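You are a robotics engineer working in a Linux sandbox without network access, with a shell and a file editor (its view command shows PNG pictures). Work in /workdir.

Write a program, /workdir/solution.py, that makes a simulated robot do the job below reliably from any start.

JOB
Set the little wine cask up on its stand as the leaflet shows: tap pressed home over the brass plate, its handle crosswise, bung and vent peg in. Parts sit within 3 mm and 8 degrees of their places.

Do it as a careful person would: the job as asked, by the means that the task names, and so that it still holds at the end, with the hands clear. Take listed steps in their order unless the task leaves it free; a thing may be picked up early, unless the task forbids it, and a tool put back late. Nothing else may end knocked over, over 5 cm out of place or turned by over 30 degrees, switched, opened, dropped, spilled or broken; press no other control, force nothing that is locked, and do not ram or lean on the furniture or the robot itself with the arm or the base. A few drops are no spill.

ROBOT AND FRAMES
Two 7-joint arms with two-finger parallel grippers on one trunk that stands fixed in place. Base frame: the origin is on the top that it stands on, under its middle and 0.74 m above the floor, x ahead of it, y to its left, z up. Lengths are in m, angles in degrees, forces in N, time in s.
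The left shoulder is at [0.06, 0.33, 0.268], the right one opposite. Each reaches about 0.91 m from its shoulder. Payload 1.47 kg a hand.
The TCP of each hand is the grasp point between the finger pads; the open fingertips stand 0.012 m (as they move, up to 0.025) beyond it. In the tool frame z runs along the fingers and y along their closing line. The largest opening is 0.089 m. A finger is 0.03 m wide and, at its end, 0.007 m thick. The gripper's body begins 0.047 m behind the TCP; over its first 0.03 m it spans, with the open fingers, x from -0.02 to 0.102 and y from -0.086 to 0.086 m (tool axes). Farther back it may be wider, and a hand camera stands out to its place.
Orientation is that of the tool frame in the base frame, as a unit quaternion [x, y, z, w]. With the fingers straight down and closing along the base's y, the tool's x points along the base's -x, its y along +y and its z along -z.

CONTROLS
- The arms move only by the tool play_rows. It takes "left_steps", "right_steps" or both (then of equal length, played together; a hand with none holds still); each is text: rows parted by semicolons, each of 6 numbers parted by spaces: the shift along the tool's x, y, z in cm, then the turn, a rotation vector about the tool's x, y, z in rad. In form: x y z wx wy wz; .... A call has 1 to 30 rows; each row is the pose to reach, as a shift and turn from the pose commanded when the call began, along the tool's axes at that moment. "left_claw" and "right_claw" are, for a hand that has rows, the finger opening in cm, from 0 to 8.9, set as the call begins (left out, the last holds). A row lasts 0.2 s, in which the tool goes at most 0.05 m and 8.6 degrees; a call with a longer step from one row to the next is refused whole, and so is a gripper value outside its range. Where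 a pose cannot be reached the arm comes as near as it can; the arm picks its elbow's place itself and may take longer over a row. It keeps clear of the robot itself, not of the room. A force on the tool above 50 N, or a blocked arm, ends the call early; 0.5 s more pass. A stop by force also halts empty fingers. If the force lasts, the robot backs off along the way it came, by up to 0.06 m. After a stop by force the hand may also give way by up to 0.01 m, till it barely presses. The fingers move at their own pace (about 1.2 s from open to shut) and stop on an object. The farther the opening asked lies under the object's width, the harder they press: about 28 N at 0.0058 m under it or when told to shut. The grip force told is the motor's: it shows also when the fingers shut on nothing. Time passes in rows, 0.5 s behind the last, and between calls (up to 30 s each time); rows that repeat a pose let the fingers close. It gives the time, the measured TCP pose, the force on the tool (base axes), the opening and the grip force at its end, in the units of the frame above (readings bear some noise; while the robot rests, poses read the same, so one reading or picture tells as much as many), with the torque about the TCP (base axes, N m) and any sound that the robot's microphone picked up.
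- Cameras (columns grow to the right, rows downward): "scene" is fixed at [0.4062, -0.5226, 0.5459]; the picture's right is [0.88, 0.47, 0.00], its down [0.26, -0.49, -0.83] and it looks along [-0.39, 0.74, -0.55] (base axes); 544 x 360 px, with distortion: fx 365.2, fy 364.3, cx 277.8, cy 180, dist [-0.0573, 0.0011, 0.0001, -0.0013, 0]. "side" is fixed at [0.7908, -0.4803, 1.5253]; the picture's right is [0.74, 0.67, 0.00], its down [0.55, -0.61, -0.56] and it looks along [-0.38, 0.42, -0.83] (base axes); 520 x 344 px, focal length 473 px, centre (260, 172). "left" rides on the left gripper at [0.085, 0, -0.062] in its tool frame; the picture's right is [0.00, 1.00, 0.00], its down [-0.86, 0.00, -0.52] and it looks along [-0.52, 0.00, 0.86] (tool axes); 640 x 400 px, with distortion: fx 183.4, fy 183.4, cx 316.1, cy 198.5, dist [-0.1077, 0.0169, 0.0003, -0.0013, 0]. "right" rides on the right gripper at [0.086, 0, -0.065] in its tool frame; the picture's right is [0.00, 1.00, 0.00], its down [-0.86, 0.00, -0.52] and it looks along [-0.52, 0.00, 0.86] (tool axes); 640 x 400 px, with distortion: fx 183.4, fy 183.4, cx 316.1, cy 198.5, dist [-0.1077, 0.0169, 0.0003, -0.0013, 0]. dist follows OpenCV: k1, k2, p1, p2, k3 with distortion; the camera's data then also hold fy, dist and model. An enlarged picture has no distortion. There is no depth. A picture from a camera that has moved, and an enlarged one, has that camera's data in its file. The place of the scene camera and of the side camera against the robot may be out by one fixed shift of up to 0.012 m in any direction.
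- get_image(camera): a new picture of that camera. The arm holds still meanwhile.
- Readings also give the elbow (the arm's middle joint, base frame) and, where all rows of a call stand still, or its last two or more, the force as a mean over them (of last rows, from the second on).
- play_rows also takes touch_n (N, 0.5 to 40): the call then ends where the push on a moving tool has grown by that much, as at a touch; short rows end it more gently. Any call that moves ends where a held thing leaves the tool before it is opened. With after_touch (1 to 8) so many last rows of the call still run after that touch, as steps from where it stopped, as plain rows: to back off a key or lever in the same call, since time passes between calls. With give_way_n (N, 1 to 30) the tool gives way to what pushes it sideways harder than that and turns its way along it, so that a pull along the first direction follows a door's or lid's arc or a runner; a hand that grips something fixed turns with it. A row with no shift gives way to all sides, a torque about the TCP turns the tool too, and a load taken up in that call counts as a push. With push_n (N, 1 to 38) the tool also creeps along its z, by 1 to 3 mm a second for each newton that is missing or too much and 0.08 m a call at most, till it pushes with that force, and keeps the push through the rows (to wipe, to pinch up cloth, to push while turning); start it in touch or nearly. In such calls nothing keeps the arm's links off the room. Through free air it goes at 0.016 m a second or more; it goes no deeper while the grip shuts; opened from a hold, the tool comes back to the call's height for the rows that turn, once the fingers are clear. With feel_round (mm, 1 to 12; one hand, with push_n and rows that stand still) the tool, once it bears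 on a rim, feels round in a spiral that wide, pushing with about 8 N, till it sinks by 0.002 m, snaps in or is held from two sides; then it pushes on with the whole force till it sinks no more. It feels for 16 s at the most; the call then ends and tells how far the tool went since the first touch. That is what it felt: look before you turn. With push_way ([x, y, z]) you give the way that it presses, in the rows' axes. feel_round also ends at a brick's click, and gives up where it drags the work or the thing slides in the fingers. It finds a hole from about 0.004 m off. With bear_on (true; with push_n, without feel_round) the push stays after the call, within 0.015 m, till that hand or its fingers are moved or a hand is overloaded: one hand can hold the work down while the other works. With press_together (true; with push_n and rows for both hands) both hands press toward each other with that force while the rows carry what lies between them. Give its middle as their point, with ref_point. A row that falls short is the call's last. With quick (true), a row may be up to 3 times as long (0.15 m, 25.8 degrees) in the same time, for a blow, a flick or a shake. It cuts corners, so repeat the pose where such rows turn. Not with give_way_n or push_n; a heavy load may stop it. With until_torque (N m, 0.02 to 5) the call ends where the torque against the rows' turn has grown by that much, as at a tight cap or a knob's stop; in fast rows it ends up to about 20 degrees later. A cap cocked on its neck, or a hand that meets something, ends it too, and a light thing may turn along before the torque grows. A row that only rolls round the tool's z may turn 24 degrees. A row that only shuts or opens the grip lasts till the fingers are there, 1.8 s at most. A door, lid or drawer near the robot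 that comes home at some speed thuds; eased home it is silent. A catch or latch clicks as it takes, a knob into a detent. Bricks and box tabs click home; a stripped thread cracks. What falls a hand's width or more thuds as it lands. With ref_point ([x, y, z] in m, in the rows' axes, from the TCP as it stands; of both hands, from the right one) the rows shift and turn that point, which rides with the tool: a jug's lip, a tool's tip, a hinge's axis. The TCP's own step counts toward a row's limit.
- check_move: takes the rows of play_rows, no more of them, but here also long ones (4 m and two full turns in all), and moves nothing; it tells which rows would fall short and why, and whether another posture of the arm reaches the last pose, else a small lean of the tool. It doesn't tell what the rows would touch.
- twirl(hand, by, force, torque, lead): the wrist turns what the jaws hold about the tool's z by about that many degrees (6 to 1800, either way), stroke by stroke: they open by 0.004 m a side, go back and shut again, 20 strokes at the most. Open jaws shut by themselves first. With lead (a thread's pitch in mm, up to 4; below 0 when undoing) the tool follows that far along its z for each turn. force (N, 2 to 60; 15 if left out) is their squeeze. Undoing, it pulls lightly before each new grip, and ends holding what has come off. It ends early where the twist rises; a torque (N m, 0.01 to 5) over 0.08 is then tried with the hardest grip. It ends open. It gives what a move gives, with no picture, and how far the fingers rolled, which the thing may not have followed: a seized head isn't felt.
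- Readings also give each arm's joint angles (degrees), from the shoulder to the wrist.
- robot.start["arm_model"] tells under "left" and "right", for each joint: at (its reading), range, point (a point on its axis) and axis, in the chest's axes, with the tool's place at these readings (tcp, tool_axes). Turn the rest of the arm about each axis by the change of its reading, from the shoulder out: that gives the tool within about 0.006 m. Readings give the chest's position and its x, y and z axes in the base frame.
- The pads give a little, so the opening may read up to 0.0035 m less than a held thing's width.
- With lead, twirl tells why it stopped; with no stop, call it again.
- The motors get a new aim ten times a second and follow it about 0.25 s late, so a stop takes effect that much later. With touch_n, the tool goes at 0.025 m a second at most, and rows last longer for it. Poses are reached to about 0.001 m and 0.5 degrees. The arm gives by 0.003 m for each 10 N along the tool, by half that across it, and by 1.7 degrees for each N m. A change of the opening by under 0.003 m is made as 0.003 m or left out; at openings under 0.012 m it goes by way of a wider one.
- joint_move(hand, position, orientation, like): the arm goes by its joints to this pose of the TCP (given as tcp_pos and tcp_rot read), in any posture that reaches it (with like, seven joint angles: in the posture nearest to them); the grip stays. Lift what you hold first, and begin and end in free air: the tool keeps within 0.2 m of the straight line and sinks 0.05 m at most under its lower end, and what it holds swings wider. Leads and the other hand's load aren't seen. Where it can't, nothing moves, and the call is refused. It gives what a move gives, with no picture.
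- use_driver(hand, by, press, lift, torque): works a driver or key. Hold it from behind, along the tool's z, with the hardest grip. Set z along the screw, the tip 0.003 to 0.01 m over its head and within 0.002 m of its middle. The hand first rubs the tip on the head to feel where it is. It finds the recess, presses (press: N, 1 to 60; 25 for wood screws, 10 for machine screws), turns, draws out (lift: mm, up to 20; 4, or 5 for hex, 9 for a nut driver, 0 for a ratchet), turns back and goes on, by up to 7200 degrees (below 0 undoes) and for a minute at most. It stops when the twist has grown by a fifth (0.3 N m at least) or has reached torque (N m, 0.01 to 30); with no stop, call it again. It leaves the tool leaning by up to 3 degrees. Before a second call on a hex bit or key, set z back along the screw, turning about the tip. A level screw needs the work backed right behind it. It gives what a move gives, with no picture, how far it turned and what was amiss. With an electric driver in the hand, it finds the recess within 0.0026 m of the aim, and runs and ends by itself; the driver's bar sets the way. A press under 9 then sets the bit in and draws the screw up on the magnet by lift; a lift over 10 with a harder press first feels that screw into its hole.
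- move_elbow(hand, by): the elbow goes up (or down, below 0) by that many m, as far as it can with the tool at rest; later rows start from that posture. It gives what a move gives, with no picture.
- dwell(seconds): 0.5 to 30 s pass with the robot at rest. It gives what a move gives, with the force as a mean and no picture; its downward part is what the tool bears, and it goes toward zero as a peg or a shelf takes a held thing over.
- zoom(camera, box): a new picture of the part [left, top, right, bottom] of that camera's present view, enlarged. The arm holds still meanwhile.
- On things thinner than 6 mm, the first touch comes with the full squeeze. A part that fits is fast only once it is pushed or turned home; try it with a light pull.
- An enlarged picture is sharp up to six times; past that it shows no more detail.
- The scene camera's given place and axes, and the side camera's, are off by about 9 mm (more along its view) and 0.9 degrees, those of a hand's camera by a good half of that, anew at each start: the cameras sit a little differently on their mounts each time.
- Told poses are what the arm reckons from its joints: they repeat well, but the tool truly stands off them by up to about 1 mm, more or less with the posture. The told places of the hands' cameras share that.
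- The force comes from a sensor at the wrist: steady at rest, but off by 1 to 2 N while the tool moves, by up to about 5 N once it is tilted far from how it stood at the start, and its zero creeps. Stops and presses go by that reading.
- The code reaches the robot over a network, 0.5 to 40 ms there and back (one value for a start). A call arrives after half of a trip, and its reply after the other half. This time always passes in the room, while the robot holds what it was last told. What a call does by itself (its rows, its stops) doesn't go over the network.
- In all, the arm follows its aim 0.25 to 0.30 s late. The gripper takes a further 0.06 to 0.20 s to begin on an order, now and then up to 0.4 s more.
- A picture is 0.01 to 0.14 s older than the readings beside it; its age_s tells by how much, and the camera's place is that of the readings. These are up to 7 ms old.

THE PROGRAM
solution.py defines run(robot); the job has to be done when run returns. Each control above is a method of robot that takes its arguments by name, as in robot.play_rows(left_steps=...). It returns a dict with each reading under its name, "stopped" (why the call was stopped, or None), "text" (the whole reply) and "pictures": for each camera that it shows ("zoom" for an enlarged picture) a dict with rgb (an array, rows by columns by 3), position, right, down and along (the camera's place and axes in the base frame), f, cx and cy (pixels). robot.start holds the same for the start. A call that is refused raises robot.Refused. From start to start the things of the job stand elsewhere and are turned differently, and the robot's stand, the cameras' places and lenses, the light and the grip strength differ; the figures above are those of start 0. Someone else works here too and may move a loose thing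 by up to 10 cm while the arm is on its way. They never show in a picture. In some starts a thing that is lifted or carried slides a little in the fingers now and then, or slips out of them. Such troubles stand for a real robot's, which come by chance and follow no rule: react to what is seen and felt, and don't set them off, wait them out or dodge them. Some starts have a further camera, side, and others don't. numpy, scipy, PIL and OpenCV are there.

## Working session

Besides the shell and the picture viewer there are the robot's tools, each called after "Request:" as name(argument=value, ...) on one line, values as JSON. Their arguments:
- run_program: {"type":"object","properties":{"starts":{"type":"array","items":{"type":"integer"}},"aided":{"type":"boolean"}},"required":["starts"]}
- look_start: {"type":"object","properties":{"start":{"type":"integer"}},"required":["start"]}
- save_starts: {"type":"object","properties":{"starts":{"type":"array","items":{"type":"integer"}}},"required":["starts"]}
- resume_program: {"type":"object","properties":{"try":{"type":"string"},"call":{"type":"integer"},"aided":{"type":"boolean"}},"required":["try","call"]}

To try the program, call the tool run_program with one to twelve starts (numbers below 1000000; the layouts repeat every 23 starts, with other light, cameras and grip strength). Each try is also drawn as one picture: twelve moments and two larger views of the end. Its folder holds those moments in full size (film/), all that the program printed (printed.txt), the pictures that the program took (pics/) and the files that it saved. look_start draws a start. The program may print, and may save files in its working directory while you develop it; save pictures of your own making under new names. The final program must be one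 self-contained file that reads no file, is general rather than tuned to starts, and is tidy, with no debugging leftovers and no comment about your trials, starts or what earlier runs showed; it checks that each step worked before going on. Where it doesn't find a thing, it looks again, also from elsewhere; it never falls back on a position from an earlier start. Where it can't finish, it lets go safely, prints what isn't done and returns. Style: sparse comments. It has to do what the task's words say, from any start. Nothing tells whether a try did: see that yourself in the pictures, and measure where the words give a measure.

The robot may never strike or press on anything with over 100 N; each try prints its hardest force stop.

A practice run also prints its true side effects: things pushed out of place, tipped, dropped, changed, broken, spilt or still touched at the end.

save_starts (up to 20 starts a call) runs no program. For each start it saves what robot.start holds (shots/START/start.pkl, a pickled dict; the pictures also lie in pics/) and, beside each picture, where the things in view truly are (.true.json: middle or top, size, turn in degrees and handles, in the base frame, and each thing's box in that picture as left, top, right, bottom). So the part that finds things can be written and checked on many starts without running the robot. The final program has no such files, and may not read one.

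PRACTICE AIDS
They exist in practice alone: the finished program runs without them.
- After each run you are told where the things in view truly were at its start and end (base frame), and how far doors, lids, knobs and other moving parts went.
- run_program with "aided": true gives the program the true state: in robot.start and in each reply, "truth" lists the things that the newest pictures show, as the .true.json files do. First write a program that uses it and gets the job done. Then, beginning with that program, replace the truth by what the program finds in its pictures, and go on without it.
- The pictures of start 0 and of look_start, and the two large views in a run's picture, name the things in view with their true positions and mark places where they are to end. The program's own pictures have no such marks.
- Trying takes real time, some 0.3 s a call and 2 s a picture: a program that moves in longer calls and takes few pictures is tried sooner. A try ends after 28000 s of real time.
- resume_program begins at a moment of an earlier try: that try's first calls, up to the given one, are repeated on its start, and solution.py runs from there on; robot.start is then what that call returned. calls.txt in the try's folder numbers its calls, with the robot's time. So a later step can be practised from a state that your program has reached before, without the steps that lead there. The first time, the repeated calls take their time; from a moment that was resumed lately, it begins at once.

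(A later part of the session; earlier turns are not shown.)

```bash
cd /workdir; cat dev/p5_bench.py dev/p6_recovery.py
```

```text
ON_BENCH = spread(2, 2, 0.4, 0.2, 0.2, 2)
SEATED = spread(1.5, 1.5, 1.5, 1.5, 1.5, 1.5)
PARK = {"left": hanging((0.3, 0.6, 0.25), 90), "right": hanging((0.33, -0.15, 0.25), 0)}
FAIR_MATCH, GOOD_MATCH, SURE_MATCH = 0.45, 0.6, 0.7


class Part:
    """A thing whose pose is kept relative to what carries it, and how it stands and is gripped before it is fitted."""

    def __init__(self, shape, arm, period=180, rest=np.eye(4), grip=None, hover=0.07, yaw=90):
        self.shape, self.arm, self.period, self.rest, self.yaw = shape, arm, period, rest, yaw
        self.grip, self.hover = grip, hover
        self.carrier = self.local = self.taken_from = None
        self.lost = False

    @property
    def pose(self):
        return self.local if self.carrier is None else self.carrier.pose @ self.local

    @property
    def known(self):
        return self.local is not None and not self.lost and getattr(self.carrier, "known", True)

    def put(self, pose, carrier=None):
        self.carrier, self.local = carrier, pose if carrier is None else inv(carrier.pose) @ pose

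    @property
    def corners(self):
        return apply(self.pose, self.shape.corners)

    @property
    def viewpoint(self):
        return raised(self.grip.pose, self.hover)


class Bench:
    """What stands where, and the looks, moves and grips that all steps use."""

    def __init__(self, robot):
        readings = dict(robot.start)
        left, right = self.left, self.right = Arm(robot, "left", readings), Arm(robot, "right", readings)
        self.base, self.rack, self.tray = Part(BASE, right, 360), Part(RACK, right, yaw=-90), Part(TRAY, left)
        self.saddles = [Part(SADDLE, right, grip=Grip(hanging((0, 0, 0.042), 0, -12), 0.012, 0.032), yaw=-90)
                        for _ in SLOTS]
        self.rail = Part(RAIL, right, grip=Grip(hanging((0, 0, 0.029), 0, 8), 0.012, 0.026), hover=0.1)
        self.cask = Part(CASK, right, 180, shift(0, 0, 0.058), Grip(hanging((0, 0, 0.077), -90), 0.054, 0.078), 0.06)
        self.tap = Part(TAP, left, 360, shift(0, 0, 0.0305) @ turn(Y, 2),
                        Grip(hanging((0, 0, -0.006), -10, 14) @ shift(0.005, 0, -0.025), 0.018, 0.029), 0.05)
        self.handle, self.bung, self.peg = (
            Part(shape, left, period, shift(0, 0, 0.018),
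                 Grip(hanging((0, 0, 0.0025 + fingertip(width)), 0), width, width + 0.012))
            for shape, period, width in ((HANDLE, 180, 0.03), (BUNG, 1, 0.026), (PEG, 1, 0.013)))
        self.holes = dict(zip((self.tap, self.handle, self.bung, self.peg), TRAY_HOLES))
        self.parts = [self.base, self.rack, self.tray, *self.saddles, self.rail, self.cask, *self.holes]
        self.fixtures = [(SURROUNDINGS, np.eye(4))]
        self.regions = {self.rack: (0.18, -0.1), self.rail: (0.25, -0.08), self.cask: (0.1, 0.13), self.tray: (0.2, 0.45)}
        front, rear = self.saddles
        self.places = {front: (self.base, flat(SLOTS[1] * MM, 0, 0.005, -90)),
                       rear: (self.base, flat(SLOTS[0] * MM, 0, 0.005, -90)),
                       self.rail: (self.base, shift(-0.025, 0, 0.027)),
                       self.cask: (self.base, shift(-0.025, 0, 0.104)),
                       self.tap: (self.cask, shift(0.096, 0, -0.02)),
                       self.handle: (self.tap, shift(0, 0, 0.012)),
                       self.bung: (self.cask, shift(0, 0, 0.052)),
                       self.peg: (self.bung, shift(0, 0, 0.012))}

    def host(self, part):
        return self.places[part][0]

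    def place(self, part):
        return self.host(part).pose @ self.places[part][1]

    def offset(self, part):
        """How far a part is from its place, in the place's axes."""
        return (inv(self.place(part)) @ part.pose)[:3, 3]

    def at_place(self, part):
        distance, angle = apart(self.place(part), facing(part.pose, bearing(self.place(part)), part.period))
        return distance < 2.3 * MM and angle < 5

    def fitted(self, part):
        return part.carrier is self.host(part) and self.at_place(part)

    def others(self, part):
        return [(p.shape, p.pose) for p in self.parts if p is not part and p.known]

    def clashes(self, part, T):
        """Whether a part at T would be inside something else."""
        return clearance(apply(T, part.shape.core), self.others(part)) < 2 * MM

    def measure(self, arm, part, sigma, shape=None, guesses=(), enough=GOOD_MATCH):
        """Refits a part in a close-up; the match, or 0 where it doesn't show as expected."""
        shape, others, found = shape or part.shape, self.others(part), []
        view = arm.close_up(apply(part.pose, shape.corners), 0.004 + 2 * max(sigma[:3]))
        for scale in (1, 2.5):
            found += [fit([view], shape, T, sigma * scale, others) for T in guesses or [part.pose]]
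            T, quality = max(found, key=lambda f: support([view], shape, f[0], others))
            if quality >= GOOD_MATCH:
                break
        if quality < enough:
            return 0
        part.put(T, part.carrier)
        return quality

    def spot(self, view, part, centre, radius, sigma=ON_BENCH):
        """Poses at which a picture seems to show a part, the likeliest first."""
        others = self.others(part)
        found = [fit([view], part.shape, T, sigma, others)
                 for T in candidates([view], part.shape, [part.rest], centre, radius, max(part.period, 15), others, 4)]
        return [facing(T, part.yaw, part.period) for T, quality in found
                if quality > FAIR_MATCH and not self.clashes(part, T)]

    def go(self, arm, T):
        """Up, over the things in the way, and down to T."""
        distance, angle = apart(arm.aim, T)
        if distance < 0.012 and angle < 5:
            return arm.move(T, 0.006)
        if self.base.known and gap(make_hand(round(arm.opening, 3)), T, self.others(arm.load)) < -3 * MM:
            raise Blocked(f"something is in the {arm.side} hand's way")
        way = np.linspace([arm.pose[:2, 3], T[:2, 3]], arm.halfway(T)[:2], 15).reshape(-1, 2)
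        below = max(0.025, arm.pose[2, 3] - arm.load.corners[:, 2].min()) if arm.load else 0.025
        height = max(below + 0.03, 0.22 * any(part.lost for part in self.parts))
        for part in self.parts:
            if part.known and not any(p is arm.load for p in (part, part.carrier)):
                P = part.corners
                aside = norm(P[:, None, :2] - way, axis=2).min(1)
                height = max(height, *(P[:, 2] + np.where(aside < 0.1, below + 0.02, np.where(aside < 0.15, -0.02, -1))))
        if arm.pose[2, 3] < height - 0.003:
            arm.rise(height - arm.pose[2, 3])
        arm.travel(raised(T, max(0, height - T[2, 3])))
        if height > T[2, 3]:
            arm.move(T)

    def park(self, arm):
        if apart(arm.pose, PARK[arm.side])[0] > 0.01:
            self.go(arm, PARK[arm.side])

    def make_way(self, arm):
        self.park(self.left if arm is self.right else self.right)

    def sightings(self, part, centre, radius):
        """Likely poses of a part, from one viewpoint after another."""
        arm, side = part.arm, 1 if part.arm is self.left else -1
        for dx, dy, yaw in ((0, 0, 0), (0, 0.04, 60), (0.04, -0.05, -50), (0.03, 0.08, 10)):
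            spot = np.clip(centre[0] + dx, 0.2 if centre[1] > 0.2 else 0.14, 0.33), centre[1] + side * dy, 0.23
            if attempt(self.go, arm, hanging(spot, yaw if arm is self.right else 60 + yaw / 2)):
                yield from self.spot(arm.look(), part, centre, radius)[:2]

    def inspect(self, part, viewpoint):
        """Measures a part from viewpoint, a pose in the part's frame."""
        sigma = ON_BENCH if part.carrier is None else SEATED
        return attempt(self.go, part.arm, part.pose @ viewpoint) and self.measure(part.arm, part, sigma)

    def search(self, part, viewpoint, centre, radius):
        """Looks round for a part that stands on the bench as it should."""
        last = part.carrier, part.local
        for guess in self.sightings(part, centre, radius):
            part.put(guess)
            if (self.inspect(part, viewpoint) and self.inspect(part, viewpoint) >= SURE_MATCH
                    and not self.clashes(part, part.pose)):
                return
            part.carrier, part.local = last
        part.lost = part.known and part in self.places
        raise Trouble(f"the {part.shape.name} was not found")

    def find_base(self):
        self.locate(self.base, hanging((-0.025, 0, 0.26), -90))
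        return True

    def locate(self, part, viewpoint):
        """Measures a part as last seen, else where its stand has gone, else wherever the pictures show it."""
        if part.local is None:
            self.search(part, viewpoint, self.regions[part], 0.2)
        elif not (self.inspect(part, viewpoint)
                  or (part.carrier is self.base and self.find_base() and self.inspect(part, viewpoint))):
            self.search(part, viewpoint, part.pose[:2, 3], 0.14)
        if apart(part.arm.pose, part.pose @ viewpoint)[0] > 0.008 and not self.inspect(part, viewpoint):
            raise Trouble(f"the {part.shape.name} is no longer where it was")

    def seize(self, arm, part, grip):
        """Goes on from a viewpoint close by and grips a part."""
        goal = part.pose @ grip.pose
        arm.move(shift(*(arm.aim - goal)[:3, 3] / 2) @ goal)
        arm.move(goal, 0.005, touch_n=5)
        if apart(arm.pose, goal)[0] < 0.005:
            arm.grip(0)
        if not -0.004 < arm.opening - grip.width < 0.002:
            part.put(part.pose)
            part.lost = True
            arm.grip(grip.opening)
            raise Trouble(f"the fingers did not close square on the {part.shape.name}")
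        slip = untwist(inv(goal) @ arm.pose) * (1, 0, 1, 0, 1, 0)
        part.taken_from = part.pose
        part.put(arm.pose @ inv(grip.pose @ twist(slip)), arm)
        arm.load, arm.hold = part, grip

    def take(self, part):
        part.arm.grip(part.grip.opening)
        self.locate(part, part.viewpoint)
        self.seize(part.arm, part, part.grip)

    def lift(self, arm):
        """Lifts what has just been gripped, but leaves it if it holds fast."""
        part = arm.load
        if arm.move(raised(arm.aim, 0.025), 0.003, touch_n=15):
            arm.release()
            part.lost = True
            raise Trouble(f"the {part.shape.name} does not come free")

    def check_hold(self, arm, slides=(0,)):
        """Refits the held part, which can only slide and turn along the pads."""
        part, yaws = arm.load, [0]
        closing = abs(part.local[1, :3]) > 0.7
        sigma = spread(*np.where(closing, 0.3, (1, 1, 2.2)), *np.where(closing, 2, 0.4))
        if part is self.tap:
            sigma[5], yaws = np.radians(2), range(-12, 13, 4)
        guesses = [raised(part.pose, -slide) @ turn(Z, yaw) for slide in slides for yaw in yaws]
        if not self.measure(arm, part, sigma, guesses=guesses, enough=FAIR_MATCH):
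            raise Trouble(f"the {part.shape.name} has shifted in the fingers")

    def ease_down(self, arm, T, heights, limit):
        """Lowers the held part by steps through these heights above T; tells whether it stayed under that force."""
        arm.play([arm.carrying(raised(T, heights[0] + 0.002))] * 3)
        arm.tare()
        for height in heights:
            arm.play([arm.carrying(raised(T, height))] * 3)
            if arm.force[2] > limit:
                arm.nudge(Z * (arm.force[2] / 3 + 0.5) * MM)
                return False
        return True

    def put_back(self, arm):
        """Sets what the hand holds down where it came from."""
        part = arm.load
        if part:
            goal = arm.carrying(part.taken_from)
            self.go(arm, raised(goal, 0.04))
            arm.move(raised(goal, -0.002), 0.003, touch_n=4)
            arm.release()
            part.lost = True
            arm.move(arm.aim @ shift(0, 0, -0.05))


LOOKOUTS = (("right", (0.17, -0.12)), ("right", (0.19, 0.14)), ("left", (0.17, 0.52)))
YAWS = [turn(Z, yaw) for yaw in sorted(range(-150, 181, 30), key=abs)]
WAYS_TO_LIE = {SADDLE: (0, 90), RAIL: (90, 0), TAP: (0, 180), HANDLE: (0, 90), BUNG: (90,), PEG: (90,)}


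class Recovery:
    """Finds a part that has fallen, and turns it over by as many grips as it takes till its usual grip fits again."""

    def __init__(self, bench):
        self.bench, self.before, self.random = bench, [], np.random.default_rng(0)

    def overview(self):
        bench, views = self.bench, []
        for side, spot in LOOKOUTS:
            arm = getattr(bench, side)
            bench.make_way(arm)
            arm.grip(0)
            bench.go(arm, hanging((*spot, 0.28), 0))
            views.append(arm.look())
        return views

    def obstacles(self, part):
        return self.bench.others(part) + self.bench.fixtures

    def spots(self, part, radius):
        """Where to look: straight under where the part last was, then wherever the bench has changed."""
        last, others = apply(part.pose, part.shape.middle), self.bench.others(part)
        plumb = last - np.arange(0, last[2], 0.002)[:, None] * Z
        yield np.r_[last[:2], plumb[clearance(plumb, others) < 0, 2].max(initial=0)]
        found = [c for pair in zip(self.before, self.overview()) for c in changes(*pair, part.shape.size, others)]
        tried = []
        for _, spot in sorted(found, key=lambda c: -c[0] * np.exp(-norm((c[1] - last)[:2]) / 0.2)):
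            if all(norm(spot - other) > radius for other in tried):
                tried.append(spot)
                yield spot

    def close_ups(self, part, spot, radius):
        """Pictures of a spot from nearly above, each from another side."""
        bench, size = self.bench, part.shape.size
        arm = bench.left if spot[1] > 0.3 else bench.right
        bench.make_way(arm)
        arm.grip(0.06)
        box = spot + np.array(list(product((-1, 1), (-1, 1), (0, 0.5)))) * (radius + size / 2)
        obstacles, eyes = self.obstacles(part), []
        for back, rise, yaw in product((0.03, -0.02, -0.07, -0.12), (0, 0.08), (0, 90, -90, 45, -45, 135, -135, 180)):
            T = hanging(spot + Z * (0.11 + 0.7 * size + rise), yaw) @ shift(-back, 0, 0)
            eye = (T @ arm.rig)[:3, 3]
            if (all(norm((eye - other)[:2]) > 0.07 for other in eyes) and gap(make_hand(0.06), T, obstacles) > 0.005
                    and clearance(np.linspace(spot + Z * 0.025, eye, 40), bench.others(part)).min() > 0
                    and arm.reaches(T, obstacles) and attempt(bench.go, arm, T)):
                eyes.append(eye)
                yield arm.close_up(box, 0)

    def find(self, part):
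        bench, shape = self.bench, part.shape
        others, wide = bench.others(part), 0.025 + 0.35 * shape.size
        for spot in islice(self.spots(part, wide), 8):
            guesses = [T for T in (part.pose, part.taken_from, bench.place(part))
                       if T is not None and norm(apply(T, shape.middle)[:2] - spot[:2]) < wide]
            for radius, enough in ((wide, FAIR_MATCH), (0.015 + 0.1 * shape.size, GOOD_MATCH)):
                views = list(islice(self.close_ups(part, spot, radius), 3))
                T, quality = tumbled(views, shape, part.period, spot, radius, others, guesses) if views else (None, 0)
                if quality < enough or bench.clashes(part, T):
                    break
                spot, guesses = np.r_[apply(T, shape.middle)[:2], apply(T, shape.corners)[:, 2].min()], [T]
            else:
                # The ends of the cask look alike from above; it is taken to have turned the shorter way.
                return part.put(facing(T, bearing(part.pose), 180) if part is bench.cask else T)
        raise Trouble(f"the {shape.name} has fallen and was not found")

    def twins(self, part, T):
        """The poses that put a part into the same space as T."""
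        return [T @ turn(Z, yaw) for yaw in range(0, 360, 360 if part is self.bench.cask else max(part.period, 5))]

    def can_grip(self, arm, part, T, grip, way_in):
        """Whether the hand has room for a grip on the part at T, also along way_in, a shift in the part's frame."""
        obstacles, tool = self.obstacles(part), T @ grip.pose
        return (all(gap(make_hand(grip.opening), T @ shift(*way_in * k) @ grip.pose, obstacles) > 0.5 * MM
                    for k in (0, 0.3, 1)) and arm.reaches(tool, obstacles))

    def ready(self, part, T):
        return tilt(T) < 45 and self.can_grip(part.arm, part, T, part.grip, Z * part.hover)

    def free_spots(self, part):
        grid = np.array(list(product(self.bench.rack.pose[0, 3] + np.arange(0.03, 0.16, 0.02),
                                     np.arange(-0.24, 0.6, 0.02), [0])))
        grid = grid[clearance(grid + Z * 0.005, self.obstacles(part)) > part.shape.size / 2 + 0.02]
        spots = []
        for spot in sorted(grid, key=lambda p: norm(p - part.pose[:3, 3])):
            if all(norm(spot - other) > 0.06 for other in spots):
                spots.append(spot)
        return [shift(*spot) for spot in spots[:6]]

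    def stations(self, part):
        """Groups of poses to set a part down in, those with less left to do first."""
        bench, shape = self.bench, part.shape
        if part is bench.cask:
            yield from ([bench.place(part) @ turn(X, roll)] for roll in (0, 35, -35, 70, -70))
            return
        spots = self.free_spots(part)
        if part in bench.holes:
            hole = bench.tray.pose @ shift(bench.holes[part][0] * MM, 0, -0.5 * shape.corners[:, 2].min())
            upright = [hole @ yaw @ part.rest for yaw in YAWS]
        else:
            upright = [spot @ yaw for spot in spots for yaw in YAWS]
        yield [T for T in upright if any(self.ready(part, twin) for twin in self.twins(part, T))]
        for way in WAYS_TO_LIE[shape]:
            lying = resting(shape, turn(Z, 90) @ turn(X, 90) @ turn(Z, way))
            yield [spot @ yaw @ lying for yaw in YAWS for spot in spots]

    def grips(self, part, station):
        """Poses of the part, each with a grip that stays above the bench there and at station; the surest first."""
        found = []
        for T, faces in product(self.twins(part, part.pose), PINCHES[part.shape]):
            hand = make_hand(faces.opening).corners + Z * (fingertip(faces.width) - fingertip(faces.opening))
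            for angle, side in product(range(0, 360, 5), (0, 180)):
                G = faces.pose @ turn(Y, angle) @ turn(Z, side)
                leans = 180 - tilt(T @ G), 180 - tilt(station @ G)
                for aside, depth in product((0, -6, 6, -9, 9, -12, 12), (14, 9, 6, 4.5, 3)) if max(leans) < 78 else ():
                    pose = G @ shift(aside * MM, 0, depth * MM - fingertip(faces.width))
                    if all(apply(P @ pose, hand)[:, 2].min() > 1.2 * MM for P in (T, station)):
                        cost = (0.08 * leans[0] + 0.03 * leans[1] + 30 * abs((T @ G)[2, 1]) - min(15 - abs(aside), depth)
                                + self.random.normal(0, 0.2))
                        found.append((cost, T, faces._replace(pose=pose)))
        return [f[1:] for f in sorted(found, key=lambda f: f[0])]

    def plans(self, part):
        """Arm, pose of the part, grip and station for each way to bring a part nearer to its usual grip."""
        bench, itself = self.bench, [(part.shape, shift(0, 0, 1))]
        for stations in filter(None, self.stations(part)):
            grips = self.grips(part, stations[0])
            for arm in sorted((bench.left, bench.right), key=lambda a: a is not part.arm):
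                for T, grip in grips:
                    way_out = -0.05 * grip.pose[:3, 2]
                    if (gap(make_hand(grip.opening), raised(grip.pose, 1), itself) > 0.5 * MM
                            and self.can_grip(arm, part, T, grip, way_out)):
                        yield from islice(((arm, T, grip, station) for station in stations
                                           if self.can_grip(arm, part, station, grip, way_out)), 1)

    def pick_up(self, part):
        """Grips and lifts a part by the first plan that the robot goes along with; tells the arm and the station."""
        bench = self.bench
        for arm, T, grip, station in islice(self.plans(part), 12):
            bench.make_way(arm)
            arm.grip(grip.opening)
            before = T @ grip.pose @ shift(0, 0, -0.05)
            if attempt(bench.go, arm, before) and apart(arm.pose, before)[0] < 0.003:
                part.put(T)
                if not bench.measure(arm, part, SEATED * 0.6, enough=FAIR_MATCH):
                    raise Trouble(f"the {part.shape.name} is no longer where it was")
                arm.move(part.pose @ grip.pose @ shift(0, 0, -0.05))
                bench.seize(arm, part, grip)
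                bench.lift(arm)
                return arm, station
        raise Trouble(f"no grip was found for the {part.shape.name} as it lies")

    def refit(self, arm, swings=(0,)):
        """Measures the held part, which may have swung about the pinch."""
        part, pivot = arm.load, arm.pose @ shift(0, 0, fingertip(arm.opening) - 0.006)
        closing = abs(part.local[1, :3]) > 0.7
        guesses = [pivot @ turn(Y, swing) @ inv(pivot) @ part.pose for swing in swings]
        sigma = spread(*np.where(closing, 0.4, 1.5), *np.where(closing, 3, 1))
        self.bench.measure(arm, part, sigma, guesses=guesses, enough=FAIR_MATCH)

    def set_down(self, arm, station):
        bench, part = self.bench, arm.load
        bench.go(arm, arm.carrying(raised(station, 0.03)))
        self.refit(arm, range(-30, 31, 10))
        arm.move(arm.carrying(raised(station, 0.016)), 0.005, touch_n=4)
        self.refit(arm)
        if part in bench.holes and tilt(station) < 10:
            x, radius = bench.holes[part]
            local = inv(bench.tray.pose) @ station
            bench.measure(arm, bench.tray, spread(1, 1), make_hole(x, radius))
            heights = np.linspace(-0.5 * part.shape.corners[:, 2].min() + MM, 0, 7)
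            for miss in ((0, 0), (1, 0), (-1, 0), (0, 1), (0, -1), (0, 0)):
                if bench.ease_down(arm, bench.tray.pose @ shift(*np.array(miss) * MM) @ local, heights, 1.2):
                    break
                arm.rise(0.005)
                self.refit(arm)
        else:
            bench.ease_down(arm, station, np.arange(0.006, -0.002, -0.0015), 1.2)
        arm.release()
        arm.move(arm.aim @ shift(0, 0, -0.05), 0.008)

    def set_up(self, part):
        bench = self.bench
        for _ in range(5):
            self.find(part)
            in_hole = part is bench.tap and norm(bench.offset(part)) < 0.008
            if bench.host(part).known and (in_hole or bench.at_place(part)):
                part.put(part.pose, bench.host(part))
                break
            usable = [T for T in self.twins(part, part.pose) if self.ready(part, T)]
            if usable:
                part.put(min(usable, key=lambda T: abs(wrap(bearing(T) - part.yaw))))
                bench.make_way(part.arm)
                bench.go(part.arm, part.pose @ part.viewpoint)
                break
            self.set_down(*self.pick_up(part))
        else:
            raise Trouble(f"the {part.shape.name} could not be stood up")
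        part.lost = False
```

```bash
cd /workdir; cat dev/p7_job.py; cat sl.sh ev.py; cat dev/res.py dev/e20.py
```

```text
class Job(Bench):
    """The leaflet's steps; each can be begun again from wherever an earlier go at it stopped."""

    def __init__(self, robot):
        super().__init__(robot)
        self.recovery, self.tap_home = Recovery(self), False
        self.lookouts = cycle(hanging((0.16 + 0.03 * k, 0.02 * k, 0.22), 25 * k) for k in range(4))

    def calibrate(self, arm, yaws):
        """Finds how the hand camera really sits, from views of the base all round."""
        base, sightings = self.base, []
        for yaw, z in zip(yaws, (0.12, 0.19, 0.12, 0.16)):
            self.go(arm, hanging((*base.pose[:2, 3], z), yaw) @ shift(-0.055, 0, 0))
            view = arm.close_up(apply(base.pose, BASE.points), 0.015)
            T, quality = fit([view], BASE, base.pose, spread(8, 8, 8, 0.5, 0.5, 1))
            if quality >= GOOD_MATCH:
                sightings.append((view, T))
        if len(sightings) >= 3:
            mount, T, misfit = camera_mount(sightings, BASE)
            if misfit < 0.7 * MM:
                arm.mount[:], arm.calibrated = mount, True
                return base.put(T)
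        base.local = None
        raise Trouble(f"the {arm.side} camera's views of the base disagree")

    def survey(self):
        self.left.travel(PARK["left"])
        for arm, yaws in ((self.right, (-60, 20, 100, 180)), (self.left, (150, 90, 20, -45))):
            if self.base.local is None:
                self.go(self.right, next(self.lookouts))
                found = self.spot(self.right.look(), self.base, (0.2, 0.08), 0.25, spread(3, 3, 8, 0.5, 0.5, 2))
                if not found:
                    raise Trouble("the base was not found")
                self.base.put(found[0])
            if not arm.calibrated:
                self.make_way(arm)
                self.calibrate(arm, yaws)
        self.locate(self.tray, hanging((0, -0.02, 0.16), -30))
        for part, (x, _) in self.holes.items():
            part.put(self.tray.pose @ shift(x * MM, 0, 0) @ part.rest)
        self.park(self.left)
        for saddle, side in zip(self.saddles, (1, -1)):
            saddle.carrier, saddle.local = self.rack, shift(0, side * 0.035, 0)
        self.locate(self.rack, hanging((0, 0, 0.18), 90))
        for saddle in self.saddles:
            saddle.put(saddle.pose)
        for part in self.rail, self.cask:
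            self.locate(part, part.viewpoint)
        self.fixtures.append((CHOCK, self.cask.pose @ inv(self.cask.rest)))

    def note_bench(self):
        """Keeps pictures of the whole bench, against which a fallen part will show."""
        self.recovery.before = self.recovery.overview()
        self.park(self.left)

    def fetch(self, part, above):
        """Brings a part to a spot near its place, given in the place's axes."""
        arm = part.arm
        if arm.load is not part:
            self.take(part)
            self.lift(arm)
        self.go(arm, arm.carrying(self.place(part) @ shift(*above)))
        self.check_hold(arm, (0, 0.005, 0.01, 0.015))

    def let_go(self, arm, rise):
        arm.release(self.host(arm.load))
        arm.rise(rise)

    def lower(self, arm, part, depth):
        """Sets the held part down into its place, which it enters at depth above it."""
        def goal(height):
            return arm.carrying(raised(self.place(part), height))
        arm.move(goal(depth + 0.003), 0.005, touch_n=5)
        arm.tare()
        arm.move(goal(-0.003), 0.0015, touch_n=3)
        self.check_hold(arm)
        for _ in range(2):
            if self.offset(part)[2] > 0.004:
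                down = (inv(arm.aim)[:3, :3] @ -Z).tolist()
                arm.play([arm.aim] * 5, push_n=10, feel_round=2, push_way=down)
                self.check_hold(arm)
        if self.offset(part)[2] > 0.004:
            arm.move(goal(depth + 0.02), 0.005)
            raise Trouble(f"the {part.shape.name} did not go in")
        self.press(arm, goal(0)[2, 3], 7, 12)

    def press(self, arm, level, light, firm):
        """Pushes down till the tool is at that level under the light force, or bears the firm one; then eases off."""
        anchor = arm.pose
        for _ in range(40):
            force, left = arm.force[2], arm.pose[2, 3] - level
            if force >= firm or (force >= light and left < 0.7 * MM) or left < -0.004:
                break
            arm.lean(np.clip((firm - force) / 3, 1, 2) * MM, anchor)
        for _ in range(6):
            if arm.force[2] > 3:
                arm.lean(-min(3, (arm.force[2] - 2) / 3) * MM, anchor)

    def set_on_base(self, part):
        """Fits a saddle, the rail or the cask."""
        arm = self.right
        depth = {SADDLE: 0.015, RAIL: 0.03, CASK: 0.004}[part.shape]
        self.fetch(part, (0, 0, depth + 0.035))
        if not self.measure(arm, self.base, ON_BENCH):
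            self.find_base()
            raise Trouble("the base was not where it had been")
        self.lower(arm, part, depth)
        self.let_go(arm, part.hover)
        if not (self.measure(arm, self.base, ON_BENCH) and self.measure(arm, part, SEATED) and self.fitted(part)):
            raise Trouble(f"the {part.shape.name} does not sit right")

    def make_room(self):
        """Slides the stand out by its rail where the left hand could not work between the tap and its own column."""
        def room(T):
            tcp = apply(T, (0.11, 0, 0))[:2]
            camera = tcp + 0.11 * (T @ turn(Z, -10))[:2, 0]
            return min(norm(tcp - self.left.column) - 0.131, norm(camera - self.left.column) - 0.08)
        arm, base = self.right, self.base
        if room(base.pose) > 0.008:
            return
        self.take(self.rail)
        by = next((d for d in np.arange(0.01, 0.12, 0.002) if room(shift(d) @ base.pose) > 0.018), 0.12)
        arm.move(shift(by) @ arm.aim, 0.003, touch_n=15)
        base.put(self.rail.pose @ inv(self.places[self.rail][1]))
        self.measure(arm, base, ON_BENCH)
        arm.move(arm.carrying(self.place(self.rail)), 0.002)
        self.let_go(arm, self.rail.hover)
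        if not (self.measure(arm, base, ON_BENCH) and room(base.pose) > 0.008):
            raise Trouble("the stand did not slide far enough")
        for part in *self.saddles, self.rail:
            self.measure(arm, part, SEATED)

    def see_cask(self):
        """Measures the cask and the base under it with the right hand's camera."""
        arm, cask = self.right, self.cask
        if norm(self.left.pose[:2, 3] - cask.pose[:2, 3]) < 0.25:
            self.park(self.left)
        self.locate(cask, cask.viewpoint)
        T = cask.pose
        self.measure(arm, self.base, ON_BENCH)
        cask.put(T, cask.carrier)
        if norm(self.offset(cask)) > 0.012:
            raise Trouble("the cask is off its saddles")

    def brace(self):
        """Sets the right fingers against the cask's rear rim."""
        arm, cask = self.right, self.cask
        self.see_cask()
        seat = cask.pose @ shift(np.clip(-self.offset(cask)[0], -MM, MM))
        brace = seat @ hanging((-0.0698, 0, -0.02), 180, 10) @ shift(0.015, 0, -fingertip(0.065))
        back = shift(*-0.02 * cask.pose[:3, 0]) @ brace
        arm.grip(0.065)
        self.go(arm, raised(back, 0.1))
        arm.move(back, 0.01, touch_n=5)
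        arm.move(brace, 0.005)

    def unbrace(self):
        arm = self.right
        arm.move(shift(*-0.012 * self.cask.pose[:3, 0]) @ arm.aim, 0.004)
        arm.rise(0.1)

    def squeeze(self, step, anchor):
        """Moves the hands toward each other along the cask, keeping the right one at anchor; tells the force."""
        left, right, axis = self.left, self.right, self.cask.pose[:3, 0]
        drift = np.clip((right.pose - anchor)[:3, 3] @ axis, -MM, MM)
        goals = shift(*-(step + drift) * axis) @ left.aim, shift(*(step - drift) * axis) @ right.aim
        stopped = left.call("play_rows", **left.rows([goals[0]] * 2), **right.rows([goals[1]] * 2))["stopped"]
        left.aim, right.aim = (left.pose, right.pose) if stopped else goals
        return max(left.force @ axis, -right.force @ axis)

    def see_head(self):
        arm, cask = self.left, self.cask
        self.go(arm, cask.pose @ hanging((0.125, 0, 0.05), -10, 10))
        if not self.measure(arm, cask, spread(1.5, 1.5, 1, 1, 0.2, 0.2), HEAD):
            raise Trouble("the tap hole was not seen")

    def insert_tap(self):
        arm, tap = self.left, self.tap

        def goal(out, dy=0, dz=0):
            return arm.carrying(self.place(tap) @ shift(out, dy * MM, dz * MM))
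        if arm.load is not tap:
            arm.grip(tap.grip.opening)
            self.see_head()
        self.fetch(tap, (0.028, 0, 0.001))
        for miss in ((0, 0), (0, 0), (0, 1.3), (0, -1.3), (1.3, 0), (-1.3, 0)):
            arm.move(goal(0.016, *miss), 0.005)
            arm.move(goal(-0.002, *miss), 0.001, touch_n=4)
            if self.offset(tap)[0] < 0.006:
                arm.unload(self.cask)
                return arm.grip(0.026)
            arm.move(goal(0.028), 0.003)
            self.check_hold(arm)
        raise Trouble("the tap did not enter its hole")

    def drive_tap(self):
        """Presses the tap home with the edge of the shut left fingers, against the right hand."""
        arm, tap, axis = self.left, self.tap, self.cask.pose[:3, 0]
        push = tap.pose @ hanging((0.009, 0, -0.002), -10, 10) @ shift(0.015, 0, -fingertip(0))
        if apart(arm.pose, push)[0] > 0.04:
            self.go(arm, shift(*0.015 * axis) @ push)
        arm.move(shift(*0.005 * axis) @ push, 0.005)
        arm.grip(0)
        arm.tare()
        arm.move(shift(*-0.005 * axis) @ push, 0.001, touch_n=3)
        anchor, force, arm.heard = self.right.pose, 0, ""
        for _ in range(24):
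            self.tap_home = "snap" in arm.heard or force > 45
            if self.tap_home or (arm.pose - push)[:3, 3] @ axis < -0.012:
                break
            force = self.squeeze(min(1.5, max(0.7, (46 - force) / 5)) * MM, anchor)
        for _ in range(10):
            if force < 3:
                break
            force = self.squeeze(-min(4, max(1, force / 2.5)) * MM, anchor)
        arm.move(shift(*0.005 * axis) @ arm.aim, 0.004)
        arm.rise(0.05)

    def set_tap(self):
        arm, tap = self.left, self.tap
        if not (self.tap_home and tap.carrier is self.cask):
            self.brace()
            try:
                if tap.carrier is not self.cask:
                    self.insert_tap()
                self.drive_tap()
            finally:
                self.unbrace()
        arm.grip(0.03)
        self.measure(arm, self.cask, spread(1.5, 1.5, 1, 0.2, 0.2, 0.2), HEAD)
        self.check_fitted(tap, hanging((0.033, -0.004, 0.069), -10, 10), spread(1, 0.4, 0.4, 2, 1, 1))
        if not self.tap_home:
            raise Trouble("the tap did not snap home")

    def centre_cask(self):
        """Eases the cask back by its lugs if it has shifted on its saddles."""
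        arm, cask = self.right, self.cask
        self.see_cask()
        for limit in (1.4, 1.8, 2.2):
            if abs(self.offset(cask)[0]) < limit * MM and self.fitted(cask):
                return self.park(arm)
            self.take(cask)
            goal = arm.carrying(self.place(cask))
            arm.play([raised(goal, height * MM) for height in (0, 1, 2, 3, 3, 3, 3, 2, 1, 0, 0)])
            self.let_go(arm, cask.hover)
            self.see_cask()
        raise Trouble("the cask does not sit right")

    def see_host(self, part):
        """Measures the part that is to take this one, with the left hand's camera."""
        arm, host = self.left, self.host(part)
        T = self.place(part)
        self.go(arm, flat(*T[:3, 3], bearing(self.cask.pose)) @ hanging((-0.01, 0, 0.08), 0))
        if host is not self.cask:
            self.measure(arm, self.cask, SEATED * 0.7, HEAD if host is self.tap else CASK)
        if not self.measure(arm, host, SEATED if host is self.cask else spread(0.7, 0.7, 0.3, 1, 0.5, 0.5)):
            raise Trouble(f"the {host.shape.name} was not seen")

    def feed(self, part, depth, stop, limit, entered):
        """Lowers a small part into its hole, till it is stop above its place or, below entered, meets that force."""
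        arm = self.left
        for k in range(4):
            if arm.load is not part or k == 2:
                self.see_host(part)
            self.fetch(part, (0, 0, depth + 0.02))
            arm.move(arm.carrying(raised(self.place(part), depth + 0.004)), 0.005)
            self.check_hold(arm)
            self.ease_down(arm, self.place(part), np.r_[np.arange(depth, stop + MM, -0.002), stop], limit)
            self.check_hold(arm)
            if self.offset(part)[2] < entered:
                return
            arm.move(arm.carrying(raised(self.place(part), depth + 0.006)), 0.003)
        raise Trouble(f"the {part.shape.name} did not enter its hole")

    def check_fitted(self, part, viewpoint, sigma):
        """Looks at a fitting in its place, from another side if need be."""
        arm, host = self.left, self.host(part)
        for yaw in (0, -25, -50):
            part.put(self.place(part), host)
            self.go(arm, flat(*part.pose[:3, 3], bearing(self.cask.pose) + yaw) @ viewpoint)
            seen = self.measure(arm, part, sigma)
            if seen and self.fitted(part):
                return
        if not seen:
            part.put(part.pose)
            part.lost = True
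        raise Trouble(f"the {part.shape.name} does not sit right")

    def set_handle(self):
        """The handle sits loosely, and a push on the tap would tip the cask: it is let go just above its seat."""
        arm, handle = self.left, self.handle
        if not self.fitted(handle):
            self.feed(handle, 0.016, 0.001, 1.2, 0.005)
            self.let_go(arm, 0.05)
        self.check_fitted(handle, hanging((0.01, 0, 0.08), 0), spread(0.5, 0.5, 2, 0.5, 0.5, 6))

    def set_plug(self, part):
        """Starts the bung or the vent peg in its hole and presses it down with the shut fingers."""
        arm, host = self.left, self.host(part)
        depth, top = -part.shape.corners[:, 2].min(), part.shape.corners[:, 2].max()
        above = hanging((0, 0, top + fingertip(0)), 0)
        if part.carrier is not host:
            self.feed(part, depth, 0.002, 8 if part is self.bung else 4, depth - 0.002)
            arm.unload(host)
            arm.grip(part.grip.width + 0.008)
            arm.move(raised(part.pose @ above, 0.005))
        else:
            self.go(arm, raised(part.pose @ above, 0.005))
        arm.grip(0)
        arm.tare()
        arm.move(raised(self.place(part) @ above, -0.002), 0.0015, touch_n=3)
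        self.press(arm, (self.place(part) @ above)[2, 3], 25 if part is self.bung else 12, 44)
        arm.rise(0.034, 0.008)
        arm.grip(0.03)
        self.check_fitted(part, hanging((0.01, 0, 0.08), 0), spread(0.5, 0.5, 2, 0.5, 0.5, 0))

    def recover(self, failures):
        """Sets fallen parts up again; a part that keeps failing is put down, to be gripped afresh."""
        for arm in self.left, self.right:
            if arm.load and (arm.load.lost or failures in (2, 5)):
                self.put_back(arm)
        for part in self.parts:
            if part.lost:
                self.recovery.set_up(part)

    def steps(self):
        return [("looking round", self.survey),
                ("a look over the bench", self.note_bench),
                *((f"{which} saddle in its slot", partial(self.set_on_base, saddle))
                  for which, saddle in zip(("front", "rear"), self.saddles)),
                ("rail in the saddles", partial(self.set_on_base, self.rail)),
                ("room at the tap's end", self.make_room),
                ("cask on the saddles", partial(self.set_on_base, self.cask)),
                ("a second look over the bench", self.note_bench),
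                ("tap pressed home", self.set_tap),
                ("cask in the middle", self.centre_cask),
                ("handle in the tap", self.set_handle),
                ("bung in", partial(self.set_plug, self.bung)),
                ("vent peg in", partial(self.set_plug, self.peg)),
                ("last look at the handle", self.set_handle),
                ("last look at the cask", self.centre_cask)]


def run(robot):
    job = Job(robot)
    steps = job.steps()
    for k, (name, step) in enumerate(steps):
        for failures in range(7):
            try:
                job.recover(failures)
                step()
                break
            except Trouble as trouble:
                print(f"{name}: {trouble}")
        else:
            print("Not done:", "; ".join(name for name, _ in steps[k:]))
            break
    for arm in job.left, job.right:
        attempt(job.put_back, arm)
        attempt(job.park, arm)
#!/bin/bash
# short log
sed -E "s/(right|left)_claw/claw/; s/'push_way': \[[^]]*\]//; s/stopped in row ([0-9]+) \([a-z]+ hand\): the force on the tool changed.*/TOUCH \1/; s/([0-9]\.[0-9]{2})[0-9]{6,}/\1/g; s/play_ \{\}/play/; s/ +/ /g" "$@" | cut -c1-230
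"""summary of disturbances / troubles per try"""
import sys,re,glob,os
for run in sorted(sum([glob.glob(f'runs/{a}_start*') for a in sys.argv[1:]],[]),key=lambda r:(r[5:8],int(r.split('start')[1].split('_')[0]))):
    if not os.path.exists(run+'/log.txt'): continue
    L=open(run+'/log.txt').read().split('\n'); out=[]; n=0; last=''
    for l in L:
        m=re.match(r'\s+#(\d+) t=',l)
        if m: n=m[1]
        m=re.match(r'\s+see v\d+ held .* m (\S+) moved \[(.*) \| (.*)\]',l)
        if m:
            t=[float(x) for x in m[2].split()]; r=[float(x) for x in m[3].split()]
            if max(map(abs,t))>3 or max(map(abs,r))>4 or float(m[1])<0.55: out.append('   '+re.sub(r'\(.*\) ','',l.strip()))
        if l.startswith('== after centre_cask'): last=re.search(r'cask (\[[^|]*)',l[20:])[1]
        if 'MISS' in l: out.append('   '+re.sub(r'moved.*','',l.strip()))
        if 'EXC' in l or re.match(r'!! (set_|sur|cen|make|find_t|recov)',l) or 'passed its limit' in l or 'feel_round' in l: out.append('   #%s '%n+(l.strip()[:110] if 'feel_round' not in l else 'feel_round'))
    print(run[5:],'calls',n,'cask',last); print('\n'.join(out[:10])) if out else None


def resume(robot, start, statefile):
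    st = pickle.load(open(f'/workdir/shots/{start}/start.pkl', 'rb'))
    now = dict(robot.start)
    class R: pass
    r = R(); r.start = st
    job = Job(r)
    for a in (job.left, job.right):
        a.robot = robot; a.readings.update({k: v for k, v in now.items() if k != 'pictures'}); a.aim = a.pose; a.calibrated = True
    mL, mR, poses = pickle.load(open(statefile, 'rb'))
    job.left.mount[:], job.right.mount[:] = mL, mR
    for p, (c, T) in zip(job.parts, poses):
        p.local = T; p.carrier = None if c is None else getattr(job, c) if isinstance(c, str) else job.parts[c]
        if isinstance(c, str): p.carrier.load = p
    return job


# experiment: reference views, drop parts, views again, close-ups
def run(robot):
    import json
    job = Job(robot); L, R = job.left, job.right
    job.survey(); job.find_tray()
    rng = np.random.default_rng(int(abs(job.base.pose[0, 3]) * 1e7) % 100000)
    LOOK = [(R, hanging((0.17, -0.12, 0.28), 0)), (R, hanging((0.19, 0.14, 0.28), 0)), (L, hanging((0.17, 0.52, 0.28), 0))]
    data = {'views': [], 'known': None}
    def keep(tag, v): data['views'].append((tag, v.picture, v.mount.copy(), v.tool, v.opening))
    def round_(tag):
        for k, (arm, T) in enumerate(LOOK):
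            job.park(L if arm is R else R); arm.grip(0.0); job.go(arm, T); keep((tag, k), arm.look())
            log('truth', [(t.get('name'), t.get('centre'), t.get('yaw'), t.get('tilt')) for t in arm.readings.get('truth', [])])
            for t in arm.readings.get('truth', []): seen.append(t)
    seen = []
    round_('before')
    job.park(L)
    job.locate(R, job.cask, raised(job.cask.grasp, job.cask.hover))
    data['known'] = [(p.shape.name, p.pose) for p in job.parts if p.local is not None]
    def drop(arm, part):
        job.park(L if arm is R else R)
        job.take(arm, part); job.lift(arm); arm.rise(rng.uniform(0.05, 0.08))
        if rng.random() < 0.55:
            goal = job.place(part) if arm is R else shift(0.24, 0.3, 0)
            T = shift(*rng.uniform(0.3, 0.9) * (goal - part.pose)[:2, 3]) @ arm.aim @ turn(Z, rng.uniform(-40, 20))
            attempt(job.go, arm, T)
        arm.move(shift(*rng.normal(0, 0.004, 2)) @ arm.aim @ twist(np.r_[0, 0, 0, np.radians(rng.normal(0, 6, 3))]))
        arm.unload(); arm.grip(min(0.088, part.width + 0.025)); log('dropped', part.shape.name, arm.heard); part.local = None
        arm.rise(0.05)
    for arm, part in [(R, job.rail), (R, job.saddles[0]), (R, job.saddles[1]), (L, job.tap), (L, job.handle), (L, job.bung), (L, job.peg), (R, job.cask)]:
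        try: drop(arm, part)
        except Trouble as e: log('skip', part.shape.name, e)
    seen.clear(); round_('after')
    things = {}
    for t in seen: things[t['name'], round(t['centre'][0], 2), round(t['centre'][1], 2)] = t
    data['things'] = list(things.values())
    cx, cy = next((t['centre'][:2] for t in things.values() if 'wine' in t['name']), (9, 9))
    for k, t in enumerate(things.values()):
        if 'base' in t['name'] or t['centre'][2] < -0.05: continue
        x, y, _ = t['centre']; arm = L if y > 0.27 else R
        job.park(L if arm is R else R); arm.grip(0.085)
        size = 0.1 if 'wine' in t['name'] else 0.075 if 'saddle' in t['name'] or 'rail' in t['name'] else 0.045
        box = np.array([(x + a, y + b, c) for a in (-size, size) for b in (-size, size) for c in (0, size / 2)])
        high = 0.23 if 'wine' in t['name'] or np.hypot(x - cx, y - cy) < 0.2 else 0.15
        for j, (yaw, out, back) in enumerate(((0, 0, 0.086), (-50, 0, 0), (50, 0, 0))):
            T = hanging((x, y, high), yaw + (20 if arm is L else 0)) @ shift(-back, 0, 0)
            if arm is L and norm(T[:2, 3] - L.column) < 0.15: T = hanging((x, y, high), yaw + 20)
            if T[0, 3] < 0.12 and j == 0: T = hanging((0.12, y, high), 0)
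            try:
                job.go(arm, T); keep(('close', k, j), arm.close_up(box, 0))
            except Trouble as e: log('no view', t['name'], e)
    pickle.dump(data, open('drops.pkl', 'wb'))
```

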